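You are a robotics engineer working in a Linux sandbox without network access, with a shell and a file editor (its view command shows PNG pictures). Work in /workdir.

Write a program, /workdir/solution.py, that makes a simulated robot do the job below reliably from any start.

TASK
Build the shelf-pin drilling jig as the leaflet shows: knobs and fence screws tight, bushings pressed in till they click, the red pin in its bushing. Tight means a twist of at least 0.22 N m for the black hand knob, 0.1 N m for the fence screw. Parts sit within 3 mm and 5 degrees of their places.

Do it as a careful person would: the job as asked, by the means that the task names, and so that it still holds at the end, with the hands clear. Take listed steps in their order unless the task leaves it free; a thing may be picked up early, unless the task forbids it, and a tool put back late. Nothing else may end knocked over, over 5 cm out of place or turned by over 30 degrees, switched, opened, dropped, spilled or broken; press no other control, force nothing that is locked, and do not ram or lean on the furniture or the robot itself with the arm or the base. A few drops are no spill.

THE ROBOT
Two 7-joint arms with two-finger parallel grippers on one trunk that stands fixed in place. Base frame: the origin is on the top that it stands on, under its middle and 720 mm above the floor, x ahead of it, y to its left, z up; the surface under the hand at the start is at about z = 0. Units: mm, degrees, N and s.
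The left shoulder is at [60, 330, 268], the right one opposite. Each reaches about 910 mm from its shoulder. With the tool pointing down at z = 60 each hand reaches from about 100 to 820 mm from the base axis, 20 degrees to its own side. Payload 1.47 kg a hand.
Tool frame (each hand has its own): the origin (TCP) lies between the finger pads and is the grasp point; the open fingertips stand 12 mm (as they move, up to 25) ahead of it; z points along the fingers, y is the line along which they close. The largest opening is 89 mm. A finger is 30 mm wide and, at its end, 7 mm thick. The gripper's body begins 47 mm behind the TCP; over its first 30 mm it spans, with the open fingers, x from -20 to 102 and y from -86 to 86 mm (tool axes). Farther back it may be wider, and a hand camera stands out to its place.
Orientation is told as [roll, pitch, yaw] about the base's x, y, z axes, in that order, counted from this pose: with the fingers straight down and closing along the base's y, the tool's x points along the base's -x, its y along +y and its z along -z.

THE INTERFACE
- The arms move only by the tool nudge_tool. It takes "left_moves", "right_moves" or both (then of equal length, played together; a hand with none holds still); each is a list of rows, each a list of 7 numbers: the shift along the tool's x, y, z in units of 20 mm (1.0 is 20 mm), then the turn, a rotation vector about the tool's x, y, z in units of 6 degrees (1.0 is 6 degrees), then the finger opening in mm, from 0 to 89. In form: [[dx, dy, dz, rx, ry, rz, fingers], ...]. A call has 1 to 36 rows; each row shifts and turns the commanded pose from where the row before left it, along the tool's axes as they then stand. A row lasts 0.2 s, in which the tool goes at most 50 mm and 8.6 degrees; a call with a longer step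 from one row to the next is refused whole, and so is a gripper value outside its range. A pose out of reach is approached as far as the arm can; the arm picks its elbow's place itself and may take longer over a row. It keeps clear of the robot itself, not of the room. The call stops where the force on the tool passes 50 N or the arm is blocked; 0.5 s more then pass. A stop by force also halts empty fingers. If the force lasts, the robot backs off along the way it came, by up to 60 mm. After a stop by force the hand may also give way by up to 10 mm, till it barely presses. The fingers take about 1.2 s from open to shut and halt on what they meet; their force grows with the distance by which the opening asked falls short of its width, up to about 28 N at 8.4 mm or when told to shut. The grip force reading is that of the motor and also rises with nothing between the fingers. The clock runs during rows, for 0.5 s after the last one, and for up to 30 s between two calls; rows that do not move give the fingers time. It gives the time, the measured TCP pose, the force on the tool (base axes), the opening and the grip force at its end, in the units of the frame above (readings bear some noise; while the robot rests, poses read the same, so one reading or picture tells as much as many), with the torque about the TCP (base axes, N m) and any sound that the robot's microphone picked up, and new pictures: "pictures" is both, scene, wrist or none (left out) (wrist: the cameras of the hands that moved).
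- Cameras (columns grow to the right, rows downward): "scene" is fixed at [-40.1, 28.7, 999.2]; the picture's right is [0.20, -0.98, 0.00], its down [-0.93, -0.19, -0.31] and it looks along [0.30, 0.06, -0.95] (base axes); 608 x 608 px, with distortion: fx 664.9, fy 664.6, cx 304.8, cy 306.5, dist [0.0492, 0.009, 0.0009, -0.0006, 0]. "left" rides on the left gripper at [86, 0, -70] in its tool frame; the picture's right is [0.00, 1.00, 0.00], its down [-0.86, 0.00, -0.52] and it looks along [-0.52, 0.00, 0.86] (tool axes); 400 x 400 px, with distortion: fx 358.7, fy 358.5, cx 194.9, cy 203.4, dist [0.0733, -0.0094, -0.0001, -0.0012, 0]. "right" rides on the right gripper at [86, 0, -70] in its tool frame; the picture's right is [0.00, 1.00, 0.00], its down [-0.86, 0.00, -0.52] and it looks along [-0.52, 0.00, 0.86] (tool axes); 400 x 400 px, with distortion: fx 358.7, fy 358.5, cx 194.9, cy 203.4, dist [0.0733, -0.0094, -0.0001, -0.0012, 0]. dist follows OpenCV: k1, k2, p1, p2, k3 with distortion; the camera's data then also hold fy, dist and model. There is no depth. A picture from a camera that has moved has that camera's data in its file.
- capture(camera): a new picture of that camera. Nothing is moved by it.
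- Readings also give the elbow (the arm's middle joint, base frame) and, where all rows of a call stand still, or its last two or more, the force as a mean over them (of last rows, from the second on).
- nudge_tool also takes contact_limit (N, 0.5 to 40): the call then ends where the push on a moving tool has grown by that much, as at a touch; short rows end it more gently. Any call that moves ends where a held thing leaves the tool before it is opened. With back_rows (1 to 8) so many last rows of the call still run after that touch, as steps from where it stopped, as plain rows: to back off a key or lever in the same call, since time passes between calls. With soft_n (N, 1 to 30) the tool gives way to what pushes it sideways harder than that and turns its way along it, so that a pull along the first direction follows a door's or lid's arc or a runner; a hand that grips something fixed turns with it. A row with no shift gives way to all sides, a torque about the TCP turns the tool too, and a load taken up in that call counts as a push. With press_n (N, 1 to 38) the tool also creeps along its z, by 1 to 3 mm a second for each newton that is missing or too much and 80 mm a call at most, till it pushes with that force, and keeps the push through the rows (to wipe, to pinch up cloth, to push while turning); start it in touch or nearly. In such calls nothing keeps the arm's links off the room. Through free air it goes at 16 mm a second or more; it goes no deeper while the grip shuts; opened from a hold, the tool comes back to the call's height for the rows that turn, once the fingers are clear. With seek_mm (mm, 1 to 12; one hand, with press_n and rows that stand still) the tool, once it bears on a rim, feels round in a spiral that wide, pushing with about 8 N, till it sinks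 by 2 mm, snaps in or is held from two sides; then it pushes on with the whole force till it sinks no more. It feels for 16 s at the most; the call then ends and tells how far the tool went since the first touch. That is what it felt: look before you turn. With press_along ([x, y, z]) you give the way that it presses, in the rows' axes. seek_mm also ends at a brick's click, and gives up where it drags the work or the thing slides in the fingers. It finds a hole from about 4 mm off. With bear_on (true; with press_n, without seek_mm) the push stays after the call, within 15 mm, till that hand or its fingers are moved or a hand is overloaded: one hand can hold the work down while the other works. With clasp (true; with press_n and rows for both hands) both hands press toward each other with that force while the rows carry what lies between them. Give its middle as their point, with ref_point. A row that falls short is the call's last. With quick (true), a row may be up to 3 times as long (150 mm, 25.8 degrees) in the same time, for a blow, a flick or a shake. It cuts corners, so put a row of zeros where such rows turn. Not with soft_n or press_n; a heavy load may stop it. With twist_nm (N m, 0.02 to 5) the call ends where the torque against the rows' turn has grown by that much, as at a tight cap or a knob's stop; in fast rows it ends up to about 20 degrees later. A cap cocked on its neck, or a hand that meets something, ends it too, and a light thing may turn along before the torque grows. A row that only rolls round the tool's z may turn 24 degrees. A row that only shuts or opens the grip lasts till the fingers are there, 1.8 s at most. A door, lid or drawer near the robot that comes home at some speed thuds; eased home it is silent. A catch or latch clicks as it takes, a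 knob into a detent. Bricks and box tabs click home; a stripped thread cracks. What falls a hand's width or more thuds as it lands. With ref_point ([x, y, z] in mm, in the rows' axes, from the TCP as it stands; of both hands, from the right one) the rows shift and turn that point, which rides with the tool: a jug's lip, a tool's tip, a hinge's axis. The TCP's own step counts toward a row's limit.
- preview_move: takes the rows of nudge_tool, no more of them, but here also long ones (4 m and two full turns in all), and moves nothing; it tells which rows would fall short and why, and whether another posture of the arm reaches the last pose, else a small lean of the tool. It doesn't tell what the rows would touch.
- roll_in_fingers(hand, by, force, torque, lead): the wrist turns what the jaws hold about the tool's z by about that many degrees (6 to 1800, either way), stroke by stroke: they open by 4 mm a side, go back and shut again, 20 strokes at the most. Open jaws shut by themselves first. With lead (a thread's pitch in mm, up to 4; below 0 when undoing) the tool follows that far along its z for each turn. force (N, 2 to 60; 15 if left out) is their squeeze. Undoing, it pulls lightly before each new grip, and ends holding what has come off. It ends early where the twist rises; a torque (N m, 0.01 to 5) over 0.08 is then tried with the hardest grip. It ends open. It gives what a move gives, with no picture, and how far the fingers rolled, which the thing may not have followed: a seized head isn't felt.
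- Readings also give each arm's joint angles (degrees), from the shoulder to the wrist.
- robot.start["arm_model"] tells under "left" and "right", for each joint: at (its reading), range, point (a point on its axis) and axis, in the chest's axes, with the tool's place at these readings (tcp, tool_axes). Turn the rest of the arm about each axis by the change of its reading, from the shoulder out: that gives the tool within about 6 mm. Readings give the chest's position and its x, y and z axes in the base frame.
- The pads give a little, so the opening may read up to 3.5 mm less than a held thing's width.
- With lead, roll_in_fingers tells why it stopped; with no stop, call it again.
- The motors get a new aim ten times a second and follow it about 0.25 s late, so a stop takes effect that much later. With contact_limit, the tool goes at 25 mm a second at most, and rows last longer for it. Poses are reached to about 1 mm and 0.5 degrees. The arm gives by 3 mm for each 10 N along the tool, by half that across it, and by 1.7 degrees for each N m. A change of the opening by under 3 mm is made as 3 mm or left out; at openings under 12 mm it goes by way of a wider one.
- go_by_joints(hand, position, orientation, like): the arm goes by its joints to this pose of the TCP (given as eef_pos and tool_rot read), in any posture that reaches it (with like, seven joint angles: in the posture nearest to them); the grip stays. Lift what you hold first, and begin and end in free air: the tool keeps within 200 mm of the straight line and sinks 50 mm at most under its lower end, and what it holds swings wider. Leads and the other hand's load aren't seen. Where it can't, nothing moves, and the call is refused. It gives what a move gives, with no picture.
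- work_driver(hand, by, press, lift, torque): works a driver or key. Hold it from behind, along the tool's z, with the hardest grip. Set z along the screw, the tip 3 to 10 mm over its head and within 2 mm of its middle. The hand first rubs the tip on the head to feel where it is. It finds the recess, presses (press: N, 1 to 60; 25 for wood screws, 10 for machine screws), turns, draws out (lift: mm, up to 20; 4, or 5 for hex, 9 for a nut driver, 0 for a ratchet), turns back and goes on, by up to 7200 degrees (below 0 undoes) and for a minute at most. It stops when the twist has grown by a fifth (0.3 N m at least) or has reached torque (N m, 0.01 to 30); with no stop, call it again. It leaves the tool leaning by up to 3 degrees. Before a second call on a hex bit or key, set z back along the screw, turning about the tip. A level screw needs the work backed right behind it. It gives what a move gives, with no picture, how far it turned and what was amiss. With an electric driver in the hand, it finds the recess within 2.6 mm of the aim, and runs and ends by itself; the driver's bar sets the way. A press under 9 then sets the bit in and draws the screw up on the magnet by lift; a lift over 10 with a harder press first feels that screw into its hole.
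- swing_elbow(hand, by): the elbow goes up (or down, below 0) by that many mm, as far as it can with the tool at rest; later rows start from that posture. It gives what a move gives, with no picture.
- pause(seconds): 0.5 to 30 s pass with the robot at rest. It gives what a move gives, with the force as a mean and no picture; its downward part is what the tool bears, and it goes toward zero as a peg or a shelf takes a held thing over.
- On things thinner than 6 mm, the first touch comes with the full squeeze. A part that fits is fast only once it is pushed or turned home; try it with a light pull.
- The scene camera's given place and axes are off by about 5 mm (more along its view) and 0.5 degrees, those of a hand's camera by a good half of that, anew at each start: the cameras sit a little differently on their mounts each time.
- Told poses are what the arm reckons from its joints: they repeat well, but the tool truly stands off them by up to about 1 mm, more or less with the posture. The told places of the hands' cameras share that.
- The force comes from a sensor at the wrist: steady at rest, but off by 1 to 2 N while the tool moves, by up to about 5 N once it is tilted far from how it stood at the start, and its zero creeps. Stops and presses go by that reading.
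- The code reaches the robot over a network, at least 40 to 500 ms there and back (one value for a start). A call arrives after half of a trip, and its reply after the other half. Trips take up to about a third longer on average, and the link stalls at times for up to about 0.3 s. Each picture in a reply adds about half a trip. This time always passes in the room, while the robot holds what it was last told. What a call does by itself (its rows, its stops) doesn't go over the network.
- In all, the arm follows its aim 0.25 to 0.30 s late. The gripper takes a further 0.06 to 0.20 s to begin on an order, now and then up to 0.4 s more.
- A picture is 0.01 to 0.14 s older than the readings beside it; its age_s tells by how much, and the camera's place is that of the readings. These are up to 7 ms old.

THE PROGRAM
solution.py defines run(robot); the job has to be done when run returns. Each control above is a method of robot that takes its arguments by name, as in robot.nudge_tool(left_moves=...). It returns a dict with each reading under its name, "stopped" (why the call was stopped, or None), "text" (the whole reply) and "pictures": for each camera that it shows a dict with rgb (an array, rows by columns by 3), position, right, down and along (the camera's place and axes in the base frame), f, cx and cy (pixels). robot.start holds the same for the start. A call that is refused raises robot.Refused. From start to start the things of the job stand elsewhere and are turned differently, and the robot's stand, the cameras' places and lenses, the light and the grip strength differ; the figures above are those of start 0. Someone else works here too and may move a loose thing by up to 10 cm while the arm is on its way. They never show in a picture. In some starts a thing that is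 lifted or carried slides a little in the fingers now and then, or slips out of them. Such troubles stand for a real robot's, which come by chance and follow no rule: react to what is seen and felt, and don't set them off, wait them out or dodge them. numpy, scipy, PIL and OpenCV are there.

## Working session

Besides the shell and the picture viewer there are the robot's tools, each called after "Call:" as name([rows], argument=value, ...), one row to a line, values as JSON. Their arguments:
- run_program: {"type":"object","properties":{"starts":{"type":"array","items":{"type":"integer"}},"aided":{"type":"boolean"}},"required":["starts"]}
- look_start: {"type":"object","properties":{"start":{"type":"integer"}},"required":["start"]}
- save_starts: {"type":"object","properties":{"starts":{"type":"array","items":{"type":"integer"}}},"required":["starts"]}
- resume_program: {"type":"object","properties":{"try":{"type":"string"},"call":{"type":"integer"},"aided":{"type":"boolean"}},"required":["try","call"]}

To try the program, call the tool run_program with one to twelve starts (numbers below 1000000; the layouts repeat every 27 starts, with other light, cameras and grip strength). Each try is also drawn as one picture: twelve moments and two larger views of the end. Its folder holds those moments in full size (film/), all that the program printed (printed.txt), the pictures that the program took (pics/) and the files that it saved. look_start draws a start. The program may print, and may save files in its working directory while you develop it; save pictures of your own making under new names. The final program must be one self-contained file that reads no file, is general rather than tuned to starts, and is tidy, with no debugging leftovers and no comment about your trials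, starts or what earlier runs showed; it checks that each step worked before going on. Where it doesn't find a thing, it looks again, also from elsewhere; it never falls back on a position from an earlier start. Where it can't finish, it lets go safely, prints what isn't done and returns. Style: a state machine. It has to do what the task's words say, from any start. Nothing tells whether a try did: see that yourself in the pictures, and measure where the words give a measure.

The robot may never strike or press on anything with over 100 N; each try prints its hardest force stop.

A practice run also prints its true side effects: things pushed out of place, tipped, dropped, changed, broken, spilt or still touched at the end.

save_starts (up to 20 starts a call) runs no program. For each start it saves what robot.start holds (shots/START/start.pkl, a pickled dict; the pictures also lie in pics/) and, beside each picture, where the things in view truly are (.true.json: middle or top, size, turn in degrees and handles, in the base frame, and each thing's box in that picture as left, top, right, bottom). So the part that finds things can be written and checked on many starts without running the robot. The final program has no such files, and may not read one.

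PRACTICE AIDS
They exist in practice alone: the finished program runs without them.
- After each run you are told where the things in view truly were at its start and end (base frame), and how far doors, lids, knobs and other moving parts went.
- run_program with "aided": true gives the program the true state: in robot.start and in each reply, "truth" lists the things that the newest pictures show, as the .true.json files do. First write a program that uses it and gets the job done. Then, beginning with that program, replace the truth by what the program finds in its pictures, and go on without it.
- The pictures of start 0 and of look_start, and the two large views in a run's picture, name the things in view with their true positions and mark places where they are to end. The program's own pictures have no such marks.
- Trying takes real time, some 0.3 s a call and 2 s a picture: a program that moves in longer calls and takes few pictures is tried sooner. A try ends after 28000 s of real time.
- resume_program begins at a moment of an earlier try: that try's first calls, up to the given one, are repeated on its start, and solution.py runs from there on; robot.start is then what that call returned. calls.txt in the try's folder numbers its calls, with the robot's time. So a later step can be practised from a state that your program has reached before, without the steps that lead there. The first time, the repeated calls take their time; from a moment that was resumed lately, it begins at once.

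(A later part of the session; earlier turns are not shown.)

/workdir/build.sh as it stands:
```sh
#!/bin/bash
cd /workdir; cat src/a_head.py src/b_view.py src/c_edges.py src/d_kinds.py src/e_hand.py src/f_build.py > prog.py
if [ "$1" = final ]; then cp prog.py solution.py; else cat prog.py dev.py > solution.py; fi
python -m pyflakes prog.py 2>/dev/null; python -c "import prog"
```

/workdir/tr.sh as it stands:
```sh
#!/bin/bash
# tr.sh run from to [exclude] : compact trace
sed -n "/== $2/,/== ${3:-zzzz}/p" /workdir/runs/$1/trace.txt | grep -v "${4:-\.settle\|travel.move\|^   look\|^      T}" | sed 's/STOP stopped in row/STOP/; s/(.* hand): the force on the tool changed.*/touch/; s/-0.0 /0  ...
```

Call:
run_program(starts=[446,447,448,449,450,451,452,453,454,455,456,457])

```text
start 446: the program ran to its end; ended at 1586 s after 768 calls; force stops 0; side effects: none; picture: runs/085_start446/film.png
truly, at the start (base frame, mm): jig base middle [270.0, 60.0, 37.0], turned -90.0 degrees; guide bar middle [378.0, 57.0, 9.0], turned -95.0 degrees; jig fence middle [455.0, 54.0, 10.0], turned -95.0 degrees; jig spacer middle [352.0, 242.0, 10.0], turned -87.0 degrees; fender washer middle [267.0, -185.0, 19.0], turned -94.0 degrees; jig spacer middle [367.0, 397.0, 10.0], turned -93.0 degrees; fender washer middle [254.0, -225.0, 29.0], turned -90.0 degrees; index pin middle [306.0, -245.0, 26.0], turned -90.0 degrees; drill bushing middle [254.0, 365.0, 21.0], turned -90.0 degrees; drill bushing middle [254.0, 315.0, 21.0], turned -90.0 degrees; drill bushing middle [254.0, 265.0, 21.0], turned -90.0 degrees; drill bushing middle [306.0, 365.0, 21.0], turned -90.0 degrees; drill bushing middle [306.0, 315.0, 21.0], turned -90.0 degrees; drill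 bushing middle [306.0, 265.0, 21.0], turned -90.0 degrees; black hand knob middle [456.0, 188.0, 11.0], turned -88.0 degrees; fence screw middle [306.0, -145.0, 21.0], turned -90.0 degrees
truly, at the end (base frame, mm): jig base middle [275.0, 58.0, 37.0], turned -91.0 degrees; guide bar middle [253.0, 58.0, 47.0], turned -90.0 degrees; jig fence middle [300.0, 58.0, 24.0], turned -90.0 degrees; index pin middle [254.0, 138.0, 59.0], turned -91.0 degrees; drill bushing middle [253.0, 74.0, 53.0], turned -89.0 degrees; drill bushing middle [253.0, 10.0, 53.0], turned -91.0 degrees; drill bushing middle [253.0, 106.0, 53.0], turned -93.0 degrees; drill bushing middle [253.0, 138.0, 53.0], turned -91.0 degrees; drill bushing middle [253.0, 42.0, 53.0], turned -90.0 degrees; drill bushing middle [253.0, -22.0, 53.0], turned -92.0 degrees; black hand knob middle [254.0, 184.0, 69.0], turned -130.0 degrees; fence screw middle [299.0, -12.0, 21.0], turned -165.0 degrees; black hand knob middle [251.0, -67.0, 69.0], turned -77.0 degrees; fence screw middle [301.0, 128.0, 21.0], turned -164.0 degrees; pressure bar middle [283.0, 520.0, 15.0], turned -90.0 degrees; maple strip middle [280.0, 570.0, 16.0], turned -91.0 degrees
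The jig is built.
calls 768 t 1585.9 cpu 35

start 447: the program ran to its end; ended at 1650 s after 876 calls; force stops 1, the hardest at 50 N; side effects: none; picture: runs/085_start447/film.png
truly, at the start (base frame, mm): jig base middle [270.0, 60.0, 37.0], turned -90.0 degrees; guide bar middle [379.0, 64.0, 9.0], turned -85.0 degrees; jig fence middle [436.0, 87.0, 10.0], turned -90.0 degrees; jig spacer middle [377.0, 296.0, 10.0], turned -79.0 degrees; fender washer middle [259.0, -184.0, 19.0], turned -87.0 degrees; jig spacer middle [348.0, 246.0, 10.0], turned -92.0 degrees; fender washer middle [254.0, -225.0, 29.0], turned -90.0 degrees; index pin middle [306.0, -245.0, 26.0], turned -90.0 degrees; drill bushing middle [254.0, 365.0, 21.0], turned -90.0 degrees; drill bushing middle [254.0, 315.0, 21.0], turned -90.0 degrees; drill bushing middle [254.0, 265.0, 21.0], turned -90.0 degrees; drill bushing middle [306.0, 365.0, 21.0], turned -90.0 degrees; drill bushing middle [306.0, 315.0, 21.0], turned -90.0 degrees; drill bushing middle [306.0, 265.0, 21.0], turned -90.0 degrees; black hand knob middle [440.0, 269.0, 11.0], turned -90.0 degrees; fence screw middle [306.0, -145.0, 21.0], turned -90.0 degrees
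truly, at the end (base frame, mm): jig base middle [273.0, 59.0, 37.0], turned -95.0 degrees; guide bar middle [251.0, 60.0, 47.0], turned -95.0 degrees; jig fence middle [298.0, 57.0, 24.0], turned -95.0 degrees; index pin middle [258.0, 140.0, 59.0], turned -96.0 degrees; drill bushing middle [246.0, 12.0, 53.0], turned -72.0 degrees; drill bushing middle [244.0, -20.0, 53.0], turned -95.0 degrees; drill bushing middle [249.0, 44.0, 53.0], turned -93.0 degrees; drill bushing middle [252.0, 76.0, 53.0], turned -75.0 degrees; drill bushing middle [255.0, 108.0, 53.0], turned -97.0 degrees; drill bushing middle [257.0, 140.0, 53.0], turned -95.0 degrees; black hand knob middle [262.0, 185.0, 69.0], turned -136.0 degrees; fence screw middle [304.0, 126.0, 21.0], turned 176.0 degrees; black hand knob middle [240.0, -64.0, 69.0], turned -106.0 degrees; fence screw middle [292.0, -13.0, 21.0], turned -169.0 degrees; pressure bar middle [283.0, 520.0, 15.0], turned -90.0 degrees; maple strip middle [280.0, 570.0, 16.0], turned -91.0 degrees
fit spacer 1: the fingers missed the spacer
fit guide bar 1: the guide bar has slipped from the fingers
The jig is built.
calls 876 t 1650.1 cpu 59

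start 448: the program ran to its end; ended at 1510 s after 741 calls; force stops 0; side effects: none; picture: runs/085_start448/film.png
truly, at the start (base frame, mm): jig base middle [270.0, 60.0, 37.0], turned -90.0 degrees; guide bar middle [368.0, 70.0, 9.0], turned -92.0 degrees; jig fence middle [430.0, 29.0, 10.0], turned -88.0 degrees; jig spacer middle [370.0, 295.0, 10.0], turned -105.0 degrees; fender washer middle [254.0, -165.0, 29.0], turned -90.0 degrees; jig spacer middle [370.0, 383.0, 10.0], turned -69.0 degrees; fender washer middle [254.0, -225.0, 29.0], turned -90.0 degrees; index pin middle [306.0, -245.0, 26.0], turned -90.0 degrees; drill bushing middle [254.0, 365.0, 21.0], turned -90.0 degrees; drill bushing middle [254.0, 315.0, 21.0], turned -90.0 degrees; drill bushing middle [254.0, 265.0, 21.0], turned -90.0 degrees; drill bushing middle [306.0, 365.0, 21.0], turned -90.0 degrees; drill bushing middle [306.0, 315.0, 21.0], turned -90.0 degrees; drill bushing middle [306.0, 265.0, 21.0], turned -90.0 degrees; black hand knob middle [431.0, 247.0, 11.0], turned -100.0 degrees; fence screw middle [306.0, -145.0, 21.0], turned -90.0 degrees
truly, at the end (base frame, mm): jig base middle [275.0, 57.0, 37.0], turned -91.0 degrees; guide bar middle [253.0, 57.0, 47.0], turned -91.0 degrees; jig fence middle [300.0, 57.0, 24.0], turned -91.0 degrees; index pin middle [254.0, 137.0, 59.0], turned -91.0 degrees; drill bushing middle [254.0, 137.0, 53.0], turned -91.0 degrees; drill bushing middle [252.0, 9.0, 53.0], turned -91.0 degrees; drill bushing middle [252.0, -23.0, 53.0], turned -92.0 degrees; drill bushing middle [253.0, 41.0, 53.0], turned -91.0 degrees; drill bushing middle [254.0, 105.0, 53.0], turned -90.0 degrees; drill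 bushing middle [253.0, 73.0, 53.0], turned -92.0 degrees; black hand knob middle [255.0, 183.0, 69.0], turned -147.0 degrees; fence screw middle [302.0, 126.0, 21.0], turned -165.0 degrees; black hand knob middle [251.0, -67.0, 69.0], turned -116.0 degrees; fence screw middle [299.0, -14.0, 21.0], turned -175.0 degrees; pressure bar middle [283.0, 520.0, 15.0], turned -90.0 degrees; maple strip middle [280.0, 570.0, 16.0], turned -91.0 degrees
fit spacer 2: the fingers missed the spacer
The jig is built.
calls 741 t 1510.0 cpu 44

start 449: the program ran to its end; ended at 1592 s after 773 calls; force stops 0; side effects: none; picture: runs/085_start449/film.png
truly, at the start (base frame, mm): jig base middle [270.0, 60.0, 37.0], turned -90.0 degrees; guide bar middle [366.0, 76.0, 9.0], turned -89.0 degrees; jig fence middle [425.0, 119.0, 10.0], turned -98.0 degrees; jig spacer middle [369.0, 271.0, 10.0], turned -74.0 degrees; fender washer middle [252.0, -182.0, 24.0], turned -83.0 degrees; jig spacer middle [354.0, 370.0, 10.0], turned -74.0 degrees; fender washer middle [269.0, -222.0, 24.0], turned -89.0 degrees; index pin middle [306.0, -245.0, 26.0], turned -90.0 degrees; drill bushing middle [254.0, 365.0, 21.0], turned -90.0 degrees; drill bushing middle [254.0, 315.0, 21.0], turned -90.0 degrees; drill bushing middle [254.0, 265.0, 21.0], turned -90.0 degrees; drill bushing middle [306.0, 365.0, 21.0], turned -90.0 degrees; drill bushing middle [306.0, 315.0, 21.0], turned -90.0 degrees; drill bushing middle [306.0, 265.0, 21.0], turned -90.0 degrees; black hand knob middle [465.0, 287.0, 11.0], turned -91.0 degrees; fence screw middle [306.0, -145.0, 21.0], turned -90.0 degrees
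truly, at the end (base frame, mm): jig base middle [280.0, 62.0, 37.0], turned -92.0 degrees; guide bar middle [258.0, 63.0, 47.0], turned -92.0 degrees; jig fence middle [305.0, 61.0, 24.0], turned -92.0 degrees; index pin middle [261.0, 143.0, 59.0], turned -92.0 degrees; drill bushing middle [260.0, 111.0, 53.0], turned -93.0 degrees; drill bushing middle [256.0, 15.0, 53.0], turned -92.0 degrees; drill bushing middle [258.0, 47.0, 53.0], turned -92.0 degrees; drill bushing middle [261.0, 143.0, 53.0], turned -93.0 degrees; drill bushing middle [255.0, -17.0, 53.0], turned -92.0 degrees; drill bushing middle [259.0, 79.0, 53.0], turned -92.0 degrees; black hand knob middle [263.0, 188.0, 69.0], turned 178.0 degrees; fence screw middle [308.0, 131.0, 21.0], turned -167.0 degrees; black hand knob middle [254.0, -62.0, 69.0], turned -92.0 degrees; fence screw middle [303.0, -8.0, 21.0], turned -167.0 degrees; pressure bar middle [283.0, 520.0, 15.0], turned -90.0 degrees; maple strip middle [280.0, 570.0, 16.0], turned -91.0 degrees
The jig is built.
calls 773 t 1591.9 cpu 34

start 450: the program ran to its end; ended at 1326 s after 710 calls; force stops 0; side effects: none; picture: runs/085_start450/film.png
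truly, at the start (base frame, mm): jig base middle [270.0, 60.0, 37.0], turned -90.0 degrees; guide bar middle [374.0, 89.0, 9.0], turned -92.0 degrees; jig fence middle [464.0, 99.0, 10.0], turned -95.0 degrees; jig spacer middle [353.0, 278.0, 10.0], turned -93.0 degrees; fender washer middle [254.0, -165.0, 29.0], turned -90.0 degrees; jig spacer middle [349.0, 345.0, 10.0], turned -69.0 degrees; fender washer middle [254.0, -225.0, 29.0], turned -90.0 degrees; index pin middle [306.0, -245.0, 26.0], turned -90.0 degrees; drill bushing middle [254.0, 365.0, 21.0], turned -90.0 degrees; drill bushing middle [254.0, 315.0, 21.0], turned -90.0 degrees; drill bushing middle [254.0, 265.0, 21.0], turned -90.0 degrees; drill bushing middle [306.0, 365.0, 21.0], turned -90.0 degrees; drill bushing middle [306.0, 315.0, 21.0], turned -90.0 degrees; drill bushing middle [306.0, 265.0, 21.0], turned -90.0 degrees; black hand knob middle [407.0, 287.0, 11.0], turned -93.0 degrees; fence screw middle [306.0, -145.0, 21.0], turned -90.0 degrees
truly, at the end (base frame, mm): jig base middle [270.0, 58.0, 37.0], turned -92.0 degrees; guide bar middle [248.0, 59.0, 47.0], turned -92.0 degrees; jig fence middle [295.0, 57.0, 24.0], turned -92.0 degrees; index pin middle [250.0, 139.0, 59.0], turned -92.0 degrees; drill bushing middle [246.0, -21.0, 53.0], turned -91.0 degrees; drill bushing middle [248.0, 43.0, 53.0], turned -92.0 degrees; drill bushing middle [250.0, 139.0, 53.0], turned -92.0 degrees; drill bushing middle [247.0, 11.0, 53.0], turned -92.0 degrees; drill bushing middle [249.0, 75.0, 53.0], turned -92.0 degrees; drill bushing middle [250.0, 107.0, 53.0], turned -92.0 degrees; black hand knob middle [252.0, 184.0, 69.0], turned -135.0 degrees; fence screw middle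 [297.0, 127.0, 21.0], turned -166.0 degrees; black hand knob middle [244.0, -66.0, 69.0], turned -83.0 degrees; fence screw middle [293.0, -12.0, 21.0], turned -165.0 degrees; pressure bar middle [283.0, 520.0, 15.0], turned -90.0 degrees; maple strip middle [280.0, 570.0, 16.0], turned -91.0 degrees
The jig is built.
calls 710 t 1326.4 cpu 32

start 451: the program ran to its end; ended at 1714 s after 789 calls; force stops 0; side effects: none; picture: runs/085_start451/film.png
truly, at the start (base frame, mm): jig base middle [270.0, 60.0, 37.0], turned -90.0 degrees; guide bar middle [385.0, 40.0, 9.0], turned -91.0 degrees; jig fence middle [443.0, -9.0, 10.0], turned -90.0 degrees; jig spacer middle [396.0, 225.0, 10.0], turned -107.0 degrees; fender washer middle [272.0, -170.0, 19.0], turned -91.0 degrees; jig spacer middle [371.0, 283.0, 10.0], turned -76.0 degrees; fender washer middle [254.0, -225.0, 29.0], turned -90.0 degrees; index pin middle [306.0, -245.0, 26.0], turned -90.0 degrees; drill bushing middle [254.0, 365.0, 21.0], turned -90.0 degrees; drill bushing middle [254.0, 315.0, 21.0], turned -90.0 degrees; drill bushing middle [254.0, 265.0, 21.0], turned -90.0 degrees; drill bushing middle [306.0, 365.0, 21.0], turned -90.0 degrees; drill bushing middle [306.0, 315.0, 21.0], turned -90.0 degrees; drill bushing middle [306.0, 265.0, 21.0], turned -90.0 degrees; black hand knob middle [445.0, 290.0, 11.0], turned -99.0 degrees; fence screw middle [306.0, -145.0, 21.0], turned -90.0 degrees
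truly, at the end (base frame, mm): jig base middle [278.0, 62.0, 37.0], turned -90.0 degrees; guide bar middle [256.0, 61.0, 47.0], turned -90.0 degrees; jig fence middle [303.0, 62.0, 24.0], turned -90.0 degrees; fender washer middle [256.0, -63.0, 57.0], turned -72.0 degrees; index pin middle [256.0, 141.0, 59.0], turned -90.0 degrees; drill bushing middle [256.0, 13.0, 53.0], turned -91.0 degrees; drill bushing middle [256.0, -19.0, 53.0], turned -91.0 degrees; drill bushing middle [256.0, 77.0, 53.0], turned -92.0 degrees; drill bushing middle [256.0, 45.0, 53.0], turned -90.0 degrees; drill bushing middle [256.0, 109.0, 53.0], turned -91.0 degrees; drill bushing middle [256.0, 141.0, 53.0], turned -90.0 degrees; black hand knob middle [257.0, 187.0, 69.0], turned 163.0 degrees; fence screw middle [303.0, 132.0, 21.0], turned -166.0 degrees; black hand knob middle [255.0, -63.0, 69.0], turned -76.0 degrees; fence screw middle [303.0, -8.0, 21.0], turned -164.0 degrees; pressure bar middle [283.0, 520.0, 15.0], turned -90.0 degrees
fit washer 2: the washer does not go in
The jig is built.
calls 789 t 1714.1 cpu 33

start 452: the program ran to its end; ended at 1424 s after 762 calls; force stops 0; side effects: none; picture: runs/085_start452/film.png
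truly, at the start (base frame, mm): jig base middle [270.0, 60.0, 37.0], turned -90.0 degrees; guide bar middle [383.0, 57.0, 9.0], turned -91.0 degrees; jig fence middle [445.0, 91.0, 10.0], turned -95.0 degrees; jig spacer middle [375.0, 298.0, 10.0], turned -95.0 degrees; fender washer middle [254.0, -165.0, 29.0], turned -90.0 degrees; jig spacer middle [349.0, 402.0, 10.0], turned -64.0 degrees; fender washer middle [272.0, -206.0, 19.0], turned -87.0 degrees; index pin middle [306.0, -245.0, 26.0], turned -90.0 degrees; drill bushing middle [254.0, 365.0, 21.0], turned -90.0 degrees; drill bushing middle [254.0, 315.0, 21.0], turned -90.0 degrees; drill bushing middle [254.0, 265.0, 21.0], turned -90.0 degrees; drill bushing middle [306.0, 365.0, 21.0], turned -90.0 degrees; drill bushing middle [306.0, 315.0, 21.0], turned -90.0 degrees; drill bushing middle [306.0, 265.0, 21.0], turned -90.0 degrees; black hand knob middle [400.0, 245.0, 11.0], turned -91.0 degrees; fence screw middle [306.0, -145.0, 21.0], turned -90.0 degrees
truly, at the end (base frame, mm): jig base middle [261.0, 60.0, 37.0], turned -92.0 degrees; guide bar middle [239.0, 60.0, 47.0], turned -92.0 degrees; jig fence middle [286.0, 59.0, 24.0], turned -92.0 degrees; index pin middle [241.0, 140.0, 59.0], turned -92.0 degrees; drill bushing middle [239.0, 44.0, 53.0], turned -91.0 degrees; drill bushing middle [238.0, 12.0, 53.0], turned -91.0 degrees; drill bushing middle [241.0, 140.0, 53.0], turned -92.0 degrees; drill bushing middle [240.0, 76.0, 53.0], turned -60.0 degrees; drill bushing middle [237.0, -20.0, 53.0], turned -91.0 degrees; drill bushing middle [240.0, 108.0, 53.0], turned -92.0 degrees; black hand knob middle [243.0, 185.0, 69.0], turned -134.0 degrees; fence screw middle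 [288.0, 129.0, 21.0], turned 178.0 degrees; black hand knob middle [235.0, -64.0, 69.0], turned -122.0 degrees; fence screw middle [284.0, -11.0, 21.0], turned -166.0 degrees; pressure bar middle [283.0, 520.0, 15.0], turned -90.0 degrees; maple strip middle [280.0, 570.0, 16.0], turned -91.0 degrees
The jig is built.
calls 762 t 1423.9 cpu 34

start 453: the program ran to its end; ended at 1457 s after 790 calls; force stops 0; side effects: none; picture: runs/085_start453/film.png
truly, at the start (base frame, mm): jig base middle [270.0, 60.0, 37.0], turned -90.0 degrees; guide bar middle [372.0, 86.0, 9.0], turned -93.0 degrees; jig fence middle [443.0, 52.0, 10.0], turned -89.0 degrees; jig spacer middle [348.0, 279.0, 10.0], turned -82.0 degrees; fender washer middle [254.0, -182.0, 24.0], turned -98.0 degrees; jig spacer middle [369.0, 364.0, 10.0], turned -104.0 degrees; fender washer middle [254.0, -225.0, 29.0], turned -90.0 degrees; index pin middle [306.0, -245.0, 26.0], turned -90.0 degrees; drill bushing middle [254.0, 315.0, 21.0], turned -90.0 degrees; drill bushing middle [254.0, 265.0, 21.0], turned -90.0 degrees; drill bushing middle [306.0, 365.0, 21.0], turned -90.0 degrees; drill bushing middle [306.0, 315.0, 21.0], turned -90.0 degrees; drill bushing middle [306.0, 265.0, 21.0], turned -90.0 degrees; black hand knob middle [411.0, 275.0, 11.0], turned -69.0 degrees; black hand knob middle [478.0, 300.0, 11.0], turned -59.0 degrees; orange electric screwdriver middle [404.0, -202.0, 159.0], turned -90.0 degrees
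truly, at the end (base frame, mm): jig base middle [274.0, 52.0, 37.0], turned -95.0 degrees; guide bar middle [252.0, 53.0, 47.0], turned -95.0 degrees; jig fence middle [298.0, 49.0, 24.0], turned -95.0 degrees; index pin middle [259.0, 133.0, 59.0], turned -95.0 degrees; drill bushing middle [245.0, -27.0, 53.0], turned -95.0 degrees; drill bushing middle [256.0, 101.0, 53.0], turned -95.0 degrees; drill bushing middle [250.0, 37.0, 53.0], turned -93.0 degrees; drill bushing middle [247.0, 5.0, 53.0], turned -94.0 degrees; drill bushing middle [253.0, 69.0, 53.0], turned -95.0 degrees; drill bushing middle [259.0, 133.0, 53.0], turned -95.0 degrees; black hand knob middle [263.0, 178.0, 69.0], turned -111.0 degrees; fence screw middle [292.0, -20.0, 21.0], turned -166.0 degrees; black hand knob middle [240.0, -71.0, 69.0], turned -103.0 degrees; fence screw middle [305.0, 119.0, 21.0], turned -169.0 degrees; pressure bar middle [283.0, 520.0, 15.0], turned -90.0 degrees; maple strip middle [280.0, 570.0, 16.0], turned -91.0 degrees
The jig is built.
calls 790 t 1456.9 cpu 33

start 454: the program ran to its end; ended at 1451 s after 725 calls; force stops 0; side effects: none; picture: runs/085_start454/film.png
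truly, at the start (base frame, mm): jig base middle [270.0, 60.0, 37.0], turned -90.0 degrees; guide bar middle [379.0, 58.0, 9.0], turned -89.0 degrees; jig fence middle [435.0, 94.0, 10.0], turned -94.0 degrees; jig spacer middle [358.0, 252.0, 10.0], turned -90.0 degrees; fender washer middle [258.0, -180.0, 24.0], turned -73.0 degrees; jig spacer middle [360.0, 338.0, 10.0], turned -103.0 degrees; fender washer middle [254.0, -225.0, 29.0], turned -90.0 degrees; index pin middle [306.0, -245.0, 26.0], turned -90.0 degrees; drill bushing middle [254.0, 365.0, 21.0], turned -90.0 degrees; drill bushing middle [254.0, 315.0, 21.0], turned -90.0 degrees; drill bushing middle [254.0, 265.0, 21.0], turned -90.0 degrees; drill bushing middle [306.0, 365.0, 21.0], turned -90.0 degrees; drill bushing middle [306.0, 315.0, 21.0], turned -90.0 degrees; drill bushing middle [306.0, 265.0, 21.0], turned -90.0 degrees; black hand knob middle [419.0, 254.0, 11.0], turned -78.0 degrees; fence screw middle [306.0, -145.0, 21.0], turned -90.0 degrees
truly, at the end (base frame, mm): jig base middle [270.0, 64.0, 37.0], turned -92.0 degrees; guide bar middle [248.0, 64.0, 47.0], turned -92.0 degrees; jig fence middle [294.0, 63.0, 24.0], turned -92.0 degrees; index pin middle [250.0, 144.0, 59.0], turned -93.0 degrees; drill bushing middle [247.0, 48.0, 53.0], turned -106.0 degrees; drill bushing middle [245.0, -16.0, 53.0], turned -91.0 degrees; drill bushing middle [250.0, 144.0, 53.0], turned -92.0 degrees; drill bushing middle [246.0, 16.0, 53.0], turned -101.0 degrees; drill bushing middle [248.0, 80.0, 53.0], turned -92.0 degrees; drill bushing middle [249.0, 112.0, 53.0], turned -114.0 degrees; black hand knob middle [252.0, 190.0, 69.0], turned -121.0 degrees; fence screw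 middle [292.0, -7.0, 21.0], turned -167.0 degrees; black hand knob middle [243.0, -60.0, 69.0], turned -133.0 degrees; fence screw middle [297.0, 133.0, 21.0], turned -168.0 degrees; pressure bar middle [283.0, 520.0, 15.0], turned -90.0 degrees; maple strip middle [280.0, 570.0, 16.0], turned -91.0 degrees
The jig is built.
calls 725 t 1451.0 cpu 33

start 455: the program ran to its end; ended at 1744 s after 812 calls; force stops 1, the hardest at 50 N; side effects: none; picture: runs/085_start455/film.png
truly, at the start (base frame, mm): jig base middle [270.0, 60.0, 37.0], turned -90.0 degrees; guide bar middle [385.0, 69.0, 9.0], turned -89.0 degrees; jig fence middle [440.0, 55.0, 10.0], turned -91.0 degrees; jig spacer middle [363.0, 253.0, 10.0], turned -117.0 degrees; jig spacer middle [375.0, 353.0, 10.0], turned -88.0 degrees; fender washer middle [254.0, -225.0, 29.0], turned -90.0 degrees; index pin middle [306.0, -245.0, 26.0], turned -90.0 degrees; drill bushing middle [254.0, 365.0, 21.0], turned -90.0 degrees; drill bushing middle [254.0, 315.0, 21.0], turned -90.0 degrees; drill bushing middle [254.0, 265.0, 21.0], turned -90.0 degrees; drill bushing middle [306.0, 365.0, 21.0], turned -90.0 degrees; drill bushing middle [306.0, 315.0, 21.0], turned -90.0 degrees; drill bushing middle [306.0, 265.0, 21.0], turned -90.0 degrees; black hand knob middle [421.0, 271.0, 11.0], turned -85.0 degrees; fence screw middle [306.0, -145.0, 21.0], turned -90.0 degrees; black hand knob middle [363.0, 409.0, 11.0], turned -87.0 degrees
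truly, at the end (base frame, mm): jig base middle [267.0, 64.0, 37.0], turned -90.0 degrees; guide bar middle [245.0, 64.0, 47.0], turned -90.0 degrees; jig fence middle [292.0, 64.0, 24.0], turned -90.0 degrees; jig spacer middle [246.0, 190.0, 28.0], turned -28.0 degrees; fender washer middle [245.0, 189.0, 57.0], turned -45.0 degrees; index pin middle [245.0, 144.0, 59.0], turned -92.0 degrees; drill bushing middle [245.0, -16.0, 53.0], turned -91.0 degrees; drill bushing middle [245.0, 80.0, 53.0], turned -91.0 degrees; drill bushing middle [245.0, 112.0, 53.0], turned -90.0 degrees; drill bushing middle [245.0, 16.0, 53.0], turned -134.0 degrees; drill bushing middle [245.0, 48.0, 53.0], turned -90.0 degrees; drill bushing middle [245.0, 144.0, 53.0], turned -92.0 degrees; black hand knob middle [245.0, 190.0, 69.0], turned -123.0 degrees; fence screw middle [292.0, 134.0, 21.0], turned -168.0 degrees; black hand knob middle [244.0, -60.0, 69.0], turned -116.0 degrees; fence screw middle [292.0, -6.0, 21.0], turned -163.0 degrees
press in bushing 1: the bushing has slipped from the fingers
The jig is built.
calls 812 t 1743.4 cpu 47

start 456: the program ran to its end; ended at 1695 s after 807 calls; force stops 0; side effects: none; picture: runs/085_start456/film.png
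truly, at the start (base frame, mm): jig base middle [270.0, 60.0, 37.0], turned -90.0 degrees; guide bar middle [385.0, 39.0, 9.0], turned -93.0 degrees; jig fence middle [443.0, 67.0, 10.0], turned -93.0 degrees; jig spacer middle [425.0, 224.0, 10.0], turned -103.0 degrees; fender washer middle [260.0, -143.0, 19.0], turned -86.0 degrees; jig spacer middle [370.0, 237.0, 10.0], turned -62.0 degrees; fender washer middle [269.0, -222.0, 24.0], turned -90.0 degrees; index pin middle [306.0, -245.0, 26.0], turned -90.0 degrees; drill bushing middle [254.0, 365.0, 21.0], turned -90.0 degrees; drill bushing middle [254.0, 315.0, 21.0], turned -90.0 degrees; drill bushing middle [254.0, 265.0, 21.0], turned -90.0 degrees; drill bushing middle [306.0, 365.0, 21.0], turned -90.0 degrees; drill bushing middle [306.0, 315.0, 21.0], turned -90.0 degrees; drill bushing middle [306.0, 265.0, 21.0], turned -90.0 degrees; black hand knob middle [366.0, 306.0, 11.0], turned -75.0 degrees; fence screw middle [306.0, -145.0, 21.0], turned -90.0 degrees
truly, at the end (base frame, mm): jig base middle [270.0, 66.0, 37.0], turned -93.0 degrees; guide bar middle [248.0, 67.0, 47.0], turned -92.0 degrees; jig fence middle [295.0, 65.0, 24.0], turned -93.0 degrees; index pin middle [251.0, 147.0, 59.0], turned -94.0 degrees; drill bushing middle [246.0, 19.0, 53.0], turned -93.0 degrees; drill bushing middle [244.0, -13.0, 53.0], turned -92.0 degrees; drill bushing middle [248.0, 83.0, 53.0], turned -93.0 degrees; drill bushing middle [247.0, 51.0, 53.0], turned -93.0 degrees; drill bushing middle [250.0, 115.0, 53.0], turned -92.0 degrees; drill bushing middle [251.0, 147.0, 53.0], turned -94.0 degrees; black hand knob middle [253.0, 192.0, 69.0], turned -49.0 degrees; fence screw middle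 [291.0, -5.0, 21.0], turned -168.0 degrees; black hand knob middle [242.0, -58.0, 69.0], turned -80.0 degrees; fence screw middle [298.0, 135.0, 21.0], turned -167.0 degrees; pressure bar middle [283.0, 520.0, 15.0], turned -90.0 degrees; maple strip middle [280.0, 570.0, 16.0], turned -91.0 degrees
The jig is built.
calls 807 t 1694.5 cpu 36

start 457: the program ran to its end; ended at 1504 s after 754 calls; force stops 0; side effects: none; picture: runs/085_start457/film.png
truly, at the start (base frame, mm): jig base middle [270.0, 60.0, 37.0], turned -90.0 degrees; guide bar middle [375.0, 93.0, 9.0], turned -91.0 degrees; jig fence middle [429.0, 37.0, 10.0], turned -87.0 degrees; jig spacer middle [452.0, 198.0, 10.0], turned -78.0 degrees; fender washer middle [265.0, -181.0, 19.0], turned -83.0 degrees; jig spacer middle [381.0, 284.0, 10.0], turned -104.0 degrees; fender washer middle [254.0, -225.0, 29.0], turned -90.0 degrees; index pin middle [306.0, -245.0, 26.0], turned -90.0 degrees; drill bushing middle [254.0, 365.0, 21.0], turned -90.0 degrees; drill bushing middle [254.0, 315.0, 21.0], turned -90.0 degrees; drill bushing middle [254.0, 265.0, 21.0], turned -90.0 degrees; drill bushing middle [306.0, 365.0, 21.0], turned -90.0 degrees; drill bushing middle [306.0, 315.0, 21.0], turned -90.0 degrees; drill bushing middle [306.0, 265.0, 21.0], turned -90.0 degrees; black hand knob middle [438.0, 282.0, 11.0], turned -91.0 degrees; fence screw middle [306.0, -145.0, 21.0], turned -90.0 degrees
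truly, at the end (base frame, mm): jig base middle [265.0, 64.0, 37.0], turned -88.0 degrees; guide bar middle [243.0, 62.0, 47.0], turned -88.0 degrees; jig fence middle [290.0, 64.0, 24.0], turned -88.0 degrees; fender washer middle [239.0, 188.0, 57.0], turned -42.0 degrees; jig spacer middle [246.0, -62.0, 28.0], turned -142.0 degrees; fender washer middle [247.0, -62.0, 57.0], turned -69.0 degrees; index pin middle [240.0, 142.0, 59.0], turned -88.0 degrees; drill bushing middle [245.0, -18.0, 53.0], turned -88.0 degrees; drill bushing middle [244.0, 14.0, 53.0], turned -88.0 degrees; drill bushing middle [241.0, 110.0, 53.0], turned -89.0 degrees; drill bushing middle [242.0, 78.0, 53.0], turned -87.0 degrees; drill bushing middle [243.0, 46.0, 53.0], turned -88.0 degrees; drill bushing middle [240.0, 142.0, 53.0], turned -89.0 degrees; black hand knob middle [239.0, 188.0, 69.0], turned -129.0 degrees; fence screw middle [292.0, -6.0, 21.0], turned -162.0 degrees; black hand knob middle [246.0, -62.0, 69.0], turned -110.0 degrees
The jig is built.
calls 754 t 1503.4 cpu 35
```

```bash
cd /workdir; grep -n "STOP" runs/085_start447/trace.txt runs/085_start455/trace.txt | grep -v "touch" | cut -c1-330 | head; W=190 ./tr.sh 085_start451 "fit washer 2" "start knob 1" | tail -75 | cut -c1-170
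```

```text
runs/085_start447/trace.txt:27:#20 48 l calibrate.slide [247.9 60.0 43.2] [0.1 0.0 -90.0] F[-0.2 0.1 0.3] Tz0.00 w 23.8 J[14 43 8]  STOP stopped in row 13 (left hand): the force on the tool changed by as much as was asked; the commanded pose now lies on the row's line, as far along as t
runs/085_start447/trace.txt:46:#36 90 r calibrate.slide [246.0 60.1 43.7] [-0.2 -0.1 -90.0] F[0.0 -0.7 0.2] Tz0.00 w 24.1 J[50 14 -5]  STOP stopped in row 14 (right hand): the force on the tool changed by as much as was asked; the commanded pose now lies on the row's line, as far along as 
runs/085_start447/trace.txt:189:#145 296 l insert.slide [248.2 -65.5 49.9] [0.1 0.0 -90.4] F[-0.6 -0.2 0.6] Tz-0.01 w 27.1 J[38 26 -11]  STOP stopped in row 19 (left hand): the force on the tool changed by as much as was asked; the commanded pose now lies on the row's line, as far along as t
runs/085_start447/trace.txt:216:#162 325 l insert.slide [248.1 184.8 103.7] [-0.1 -0.1 -90.2] F[-1.0 0.1 -0.1] Tz0.00 w 27.1 J[21 20 17]  STOP stopped in row 16 (left hand): the force on the tool changed by as much as was asked; the commanded pose now lies on the row's line, as far along as t
runs/085_start447/trace.txt:223:#169 332 l insert.slide [249.0 185.6 104.2] [-0.2 0.3 -90.3] F[-1.2 -0.8 0.3] Tz-0.01 w 27.1 J[21 20 17]  STOP stopped in row 8 (left hand): the force on the tool changed by as much as was asked; the commanded pose now lies on the row's line, as far along as th
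runs/085_start447/trace.txt:228:#174 343 l insert.slide [248.5 185.8 49.2] [0.0 -0.2 -90.3] F[-0.7 -0.3 0.7] Tz0.00 w 27.1 J[20 23 20]  STOP stopped in row 19 (left hand): the force on the tool changed by as much as was asked; the commanded pose now lies on the row's line, as far along as t
runs/085_start447/trace.txt:258:#195 370 l travel.move [289.3 61.5 159.7] [0.2 -0.1 -88.7] F[-0.7 -0.1 0.2] Tz-0.03 w 0.0 J[16 33 14] thud STOP stopped in row 6 (left hand): the held thing left the tool; the commanded pose is now the measured one
runs/085_start447/trace.txt:339:#254 474 l insert.slide [248.2 60.1 68.6] [0.1 0.0 -90.1] F[-1.0 -0.4 0.9] Tz0.02 w 36.0 J[17 40 14]  STOP stopped in row 12 (left hand): the force on the tool changed by as much as was asked; the commanded pose now lies on the row's line, as far along as t
runs/085_start447/trace.txt:372:#275 508 r insert.slide [247.7 -62.8 81.3] [0.1 0.0 -90.4] F[0.2 -0.4 0.4] Tz0.01 w 23.8 J[21 36 14]  STOP stopped in row 5 (right hand): the force on the tool changed by as much as was asked; the commanded pose now lies on the row's line, as far along as t
runs/085_start447/trace.txt:390:#287 525 r push.slide [238.6 -195.7 42.7] [0.0 0.1 -81.2] F[0.0 -0.2 0.2] Tz0.00 w 0.0 J[26 17 16]  STOP stopped in row 19 (right hand): the force on the tool changed by as much as was asked; the commanded pose now lies on the row's line, as far along as 
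#197 423 r swing_out.take_posture [257.9 -257.8 159.7] y-89.8 w 34.1 J[60 -37 -35]  
   fit parts tray/examine [51, 52] [279.76 -195.59 -0.05 18.00] d [-1.96 -0.08 0.03] 0.63
   find washer [51, 52] [258.4 -256.8 0 20.0] 0.93*1.00
#203 431 r settle.move [279.3 -249.9 57.8] y-71.4 w 0 J[68 -63 -56]  
#204 436 r push.slide [279.5 -249.5 42.4] y-71.4 w 0 J[71 -68 -60]  STOP 18 touch
#205 438 r fetch_washer.push [256.5 -257.0 42.4] y-71.4 w 0 J[63 -63 -60]  
#206 440 r fetch_washer.push [258.5 -256.3 48.2] y-71.4 w 0 J[63 -62 -59]  
#207 441 r push.slide [258.4 -256.5 92.9] y-71.4 w 0 J[60 -51 -48]  
   fit parts tray/examine [53, 54] [279.82 -195.45 -0.35 18.00] d [0.06 0.14 -0.30] 0.68
   find washer [53, 54] [240.3 -263.2 0 20.0] 0.86*1.00
#213 450 r settle.move [230.6 -270.1 54.5] y-135.4 w 34.1 J[56 -62 -63]  
#215 454 r pinch.slide [230.9 -271.0 39.3] y-135.4 w 34.1 J[60 -73 -73]  
#216 456 r pinch.grip [231.0 -271.0 39.4] y-135.3 w 23.1 J[60 -73 -73]  
#217 458 r lift.slide [230.7 -270.7 64.7] y-135.4 w 23.1 J[59 -64 -64]  
   fit sight_jig [55] [271.27 59.79 -0.06 18.00] d [-0.47 -0.08 0.02] 0.96
   fit sight_jig [55] [271.10 60.08 -0.09 18.00] d [-0.18 0.29 -0.03] 1.00
   fit held [55] [248.84 195.86 45.33 140.97] d [0.08 0.00 0.00] 0.53
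   fit held [55] [248.84 195.86 45.33 140.97] d [0.08 0.00 0.00] 0.53
   fit held [55] [251.93 195.86 45.33 133.97] d [3.16 0.00 0.00] 0.16
#220 465 r settle.move [248.6 173.2 106.8] y-90.0 w 23.1 J[113 -49 29]  
#225 474 r insert.slide [248.5 174.1 95.1] y-90.0 w 23.1 J[112 -48 30]  STOP 15 touch
#226 475 r insert.slide [248.7 174.2 98.2] y-90.0 w 23.1 J[112 -48 30]  
#227 476 r settle.move [250.0 173.9 99.3] y-90.0 w 23.1 J[112 -48 29]  
#232 483 r insert.slide [249.0 173.8 94.5] y-90.0 w 23.1 J[112 -48 29]  STOP 8 touch
#233 485 r insert.slide [249.3 173.5 99.0] y-90.0 w 23.1 J[112 -48 29]  
#234 486 r settle.move [248.7 174.7 98.8] y-90.0 w 23.1 J[112 -48 29]  
#235 488 r insert.slide [248.5 175.1 95.8] y-90.0 w 23.1 J[112 -48 30]  STOP 6 touch
#236 489 r insert.slide [248.6 175.0 98.4] y-90.0 w 23.1 J[112 -48 29]  
#237 490 r settle.move [247.6 174.5 99.5] y-90.5 w 23.1 J[112 -48 29]  
#241 496 r insert.slide [247.1 174.4 95.6] y-90.0 w 23.1 J[112 -48 29]  STOP 6 touch
#242 497 r insert.slide [247.2 174.1 98.8] y-90.0 w 23.1 J[112 -48 28]  
#243 499 r settle.move [247.5 172.9 98.8] y-90.0 w 23.1 J[112 -48 29]  
#244 501 r insert.slide [247.9 173.1 94.5] y-90.0 w 23.1 J[112 -47 29]  STOP 9 touch
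#245 503 r insert.slide [247.1 172.8 98.9] y-90.0 w 23.1 J[112 -47 29]  
#246 504 r settle.move [248.6 172.6 98.7] y-90.0 w 23.1 J[112 -48 28]  
#247 507 r insert.slide [248.2 172.6 94.8] y-90.0 w 23.1 J[112 -47 28]  STOP 8 touch
#248 508 r insert.slide [249.0 171.9 97.8] y-90.0 w 23.1 J[112 -47 28]  
#249 509 r settle.move [249.8 172.7 98.6] y-90.0 w 23.1 J[112 -47 28]  
#250 512 r insert.slide [249.7 172.5 95.9] y-90.0 w 23.1 J[111 -47 28]  STOP 6 touch
#251 513 r insert.slide [249.9 172.8 98.9] y-90.0 w 23.1 J[112 -47 28]  
#252 514 r settle.move [249.8 175.4 98.7] y-90.0 w 23.1 J[111 -47 28]  
#253 516 r insert.slide [249.9 175.5 95.7] y-90.0 w 23.1 J[111 -46 28]  STOP 8 touch
#254 518 r insert.slide [249.8 175.3 98.9] y-90.0 w 23.1 J[111 -47 28]  
#255 519 r settle.move [248.1 175.5 98.7] [-0.6 0.1 -90.0] w 23.1 J[111 -46 28]  
#258 524 r insert.slide [248.3 175.7 95.7] y-90.0 w 23.1 J[111 -46 28]  STOP 6 touch
#259 525 r insert.slide [248.2 175.7 98.5] y-90.0 w 23.1 J[111 -46 28]  
#260 526 r settle.move [246.1 173.5 98.7] y-90.5 w 23.1 J[111 -46 28]  
#262 530 r insert.slide [246.9 173.5 94.7] y-90.0 w 23.1 J[111 -46 28]  STOP 8 touch
#263 531 r insert.slide [246.6 173.8 99.5] y-90.0 w 23.1 J[111 -46 27]  
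#264 533 r settle.move [246.3 172.2 98.2] y-90.0 w 23.1 J[111 -46 27]  
#268 539 r insert.slide [247.2 172.7 94.5] y-90.0 w 23.1 J[111 -46 27]  STOP 8 touch
#269 540 r insert.slide [247.4 172.5 99.3] y-90.0 w 23.1 J[111 -46 27]  
#270 541 r settle.move [249.2 171.2 97.8] y-90.0 w 23.1 J[111 -46 27]  
#271 543 r insert.slide [249.2 171.4 95.7] y-90.0 w 23.1 J[110 -46 27]  STOP 6 touch
#272 545 r insert.slide [249.3 171.6 99.1] y-90.0 w 23.1 J[110 -46 27]  
#273 546 r settle.move [250.9 172.5 98.7] y-90.0 w 23.1 J[110 -46 27]  
#275 549 r insert.slide [250.4 173.4 95.8] y-90.0 w 23.1 J[110 -45 27]  STOP 5 touch
#276 550 r insert.slide [250.2 173.5 98.8] y-90.0 w 23.1 J[110 -46 27]  
!! fit washer 2 Trouble('the washer does not go in')
#277 553 r free_hands.slide [250.6 173.4 159.8] y-90.0 w 23.1 J[112 -48 20]  
#279 561 r unwind.take_posture [297.6 -540.4 317.9] y-90.2 w 23.1 J[10 -36 -23]  
== fit washer 2 call 279 t 561.3
   fit sight_jig [56] [270.77 59.46 0.20 18.00] d [-0.33 -0.62 0.29] 0.95
   fit sight_jig [56] [270.57 59.85 0.16 18.00] d [-0.20 0.39 -0.04] 0.99
   fit held [56] [246.50 196.58 45.23 137.16] d [0.04 0.17 0.00] 0.40
#282 570 r settle.move [247.8 173.2 105.8] y-90.1 w 23.1 J[34 40 -22]  
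#284 576 r insert.slide [247.7 173.0 88.8] y-90.1 w 23.1 J[35 38 -23]  
#285 578 r insert.slide [247.5 173.6 81.0] y-90.1 w 23.1 J[35 38 -24]  STOP 5 touch
#286 580 r let_go.grip [247.5 173.5 80.9] y-90.1 w 32.3 J[35 38 -24]  
#287 581 r let_go.slide [247.3 173.5 101.1] y-90.1 w 32.3 J[34 39 -22]  
#288 583 r let_go.slide [247.9 172.4 159.8] y-90.1 w 32.3 J[32 42 -17]  
   fit sight_jig [57] [270.80 59.45 0.14 18.00] d [0.23 -0.40 -0.01] 0.96
   fit sight_jig [57] [270.60 59.97 0.15 18.00] d [-0.20 0.52 0.01] 0.99
   fit washer/is_seen_on [57] [248.10 185.08 0.15 58.00] d [-0.16 0.17 0.00] 0.95
== start knob 1 call 290 t 584.3
```

View /workdir/runs/085_start447/film.png

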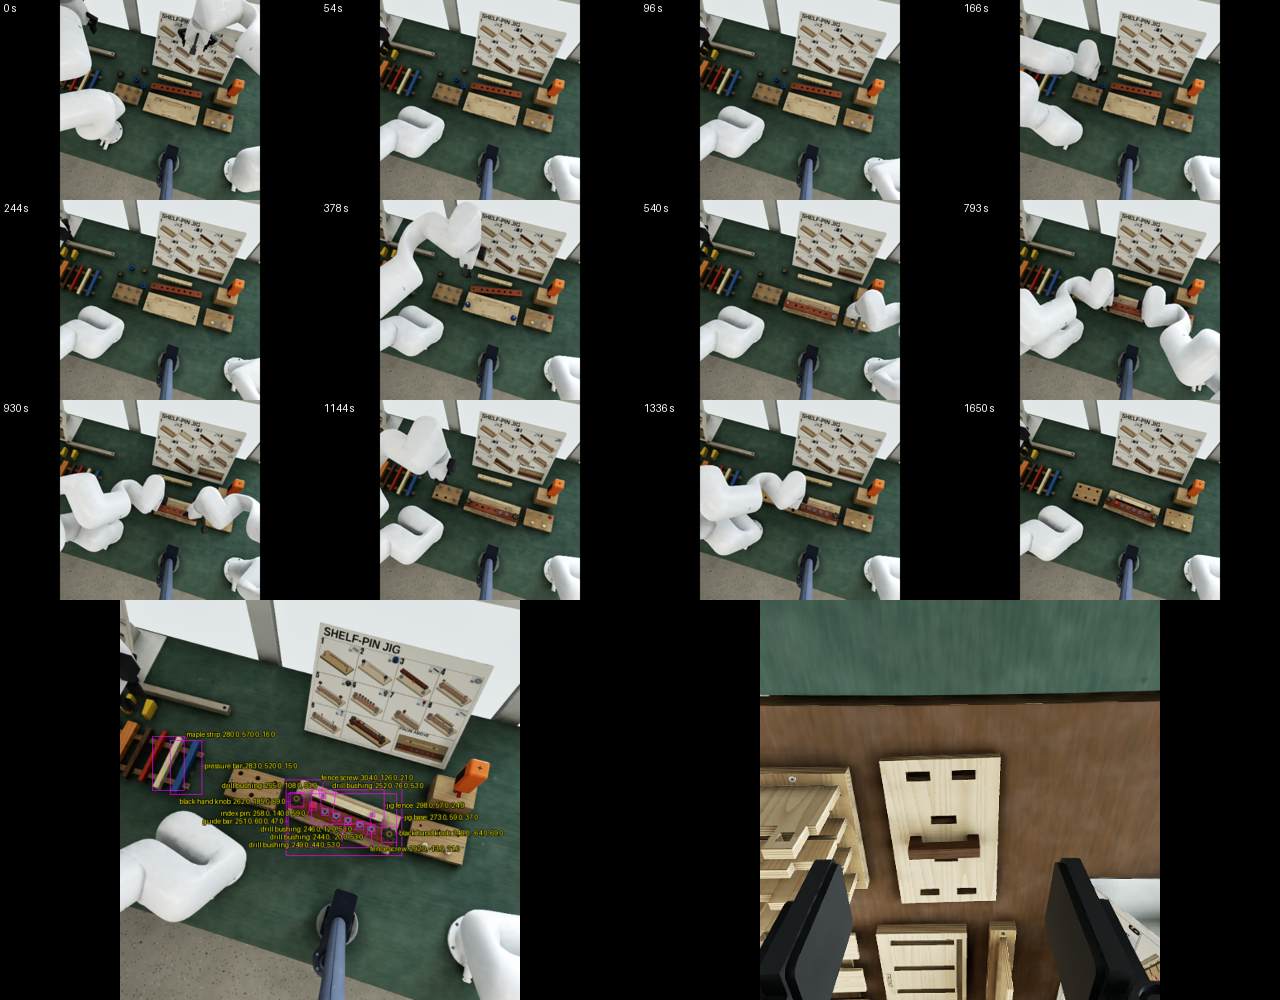

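```bash
cd /workdir; ./build.sh final; cp solution.py final_086.py; wc solution.py; awk 'length>120' solution.py | wc -l; grep -n "open(\|pickle\|print(\|truth" solution.py; grep -n "^ *#" solution.py | grep -v -- "-----"
```

```text
  1962  12797 103861 solution.py
0
1955:            print(f"{state}: {trouble}")
1962:    print(f'Not done: "{pending[0]}" and all that follows it.' if pending else "The jig is built.")
18:# The measures of the kit, on the jig and on the trays.
364:# An outline lies in a thing's own axes, heights counted from its top. Its mix of red, green and blue
365:# falls along its normals. Where it faces the camera, the edge that shows lies lower by `drop`.
474:# size: half width, half length and height. tops: the heights at which its top may be met.
475:# bite: how far below its top the fingertips take it.
477:# A round part: its colour, its cylinders as (radius, depth of the upper end, of the lower end), the
478:# tilts at which it can lie, and how much of its top end is left free when it is picked up lying.
672:# A held thing: its kind, its width between the fingers, where the middle of its top lies in tool axes,
673:# its heading less the tool's yaw, the hand's place and yaw when it took the thing, its tilt (AWRY
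674:# if that is not known), and how often it has failed to go into its seat.
916:# Where a part belongs on the jig. rim: the height of its top as its foot meets the stud or the hole.
917:# mark: the outline of what receives it, with that outline's height.
928:# The places, round the one aimed at, at which a part is tried on its seat.
932:# Places and yaws from which a hand sees the rear of the bench and the foot of its own arm.
935:# The bench's rear begins at this x; a hand gets there by a gate on either side of its own column.
944:# How far from the tray's corner a flat washer is pushed; much nearer, it would tip over the edge.
```

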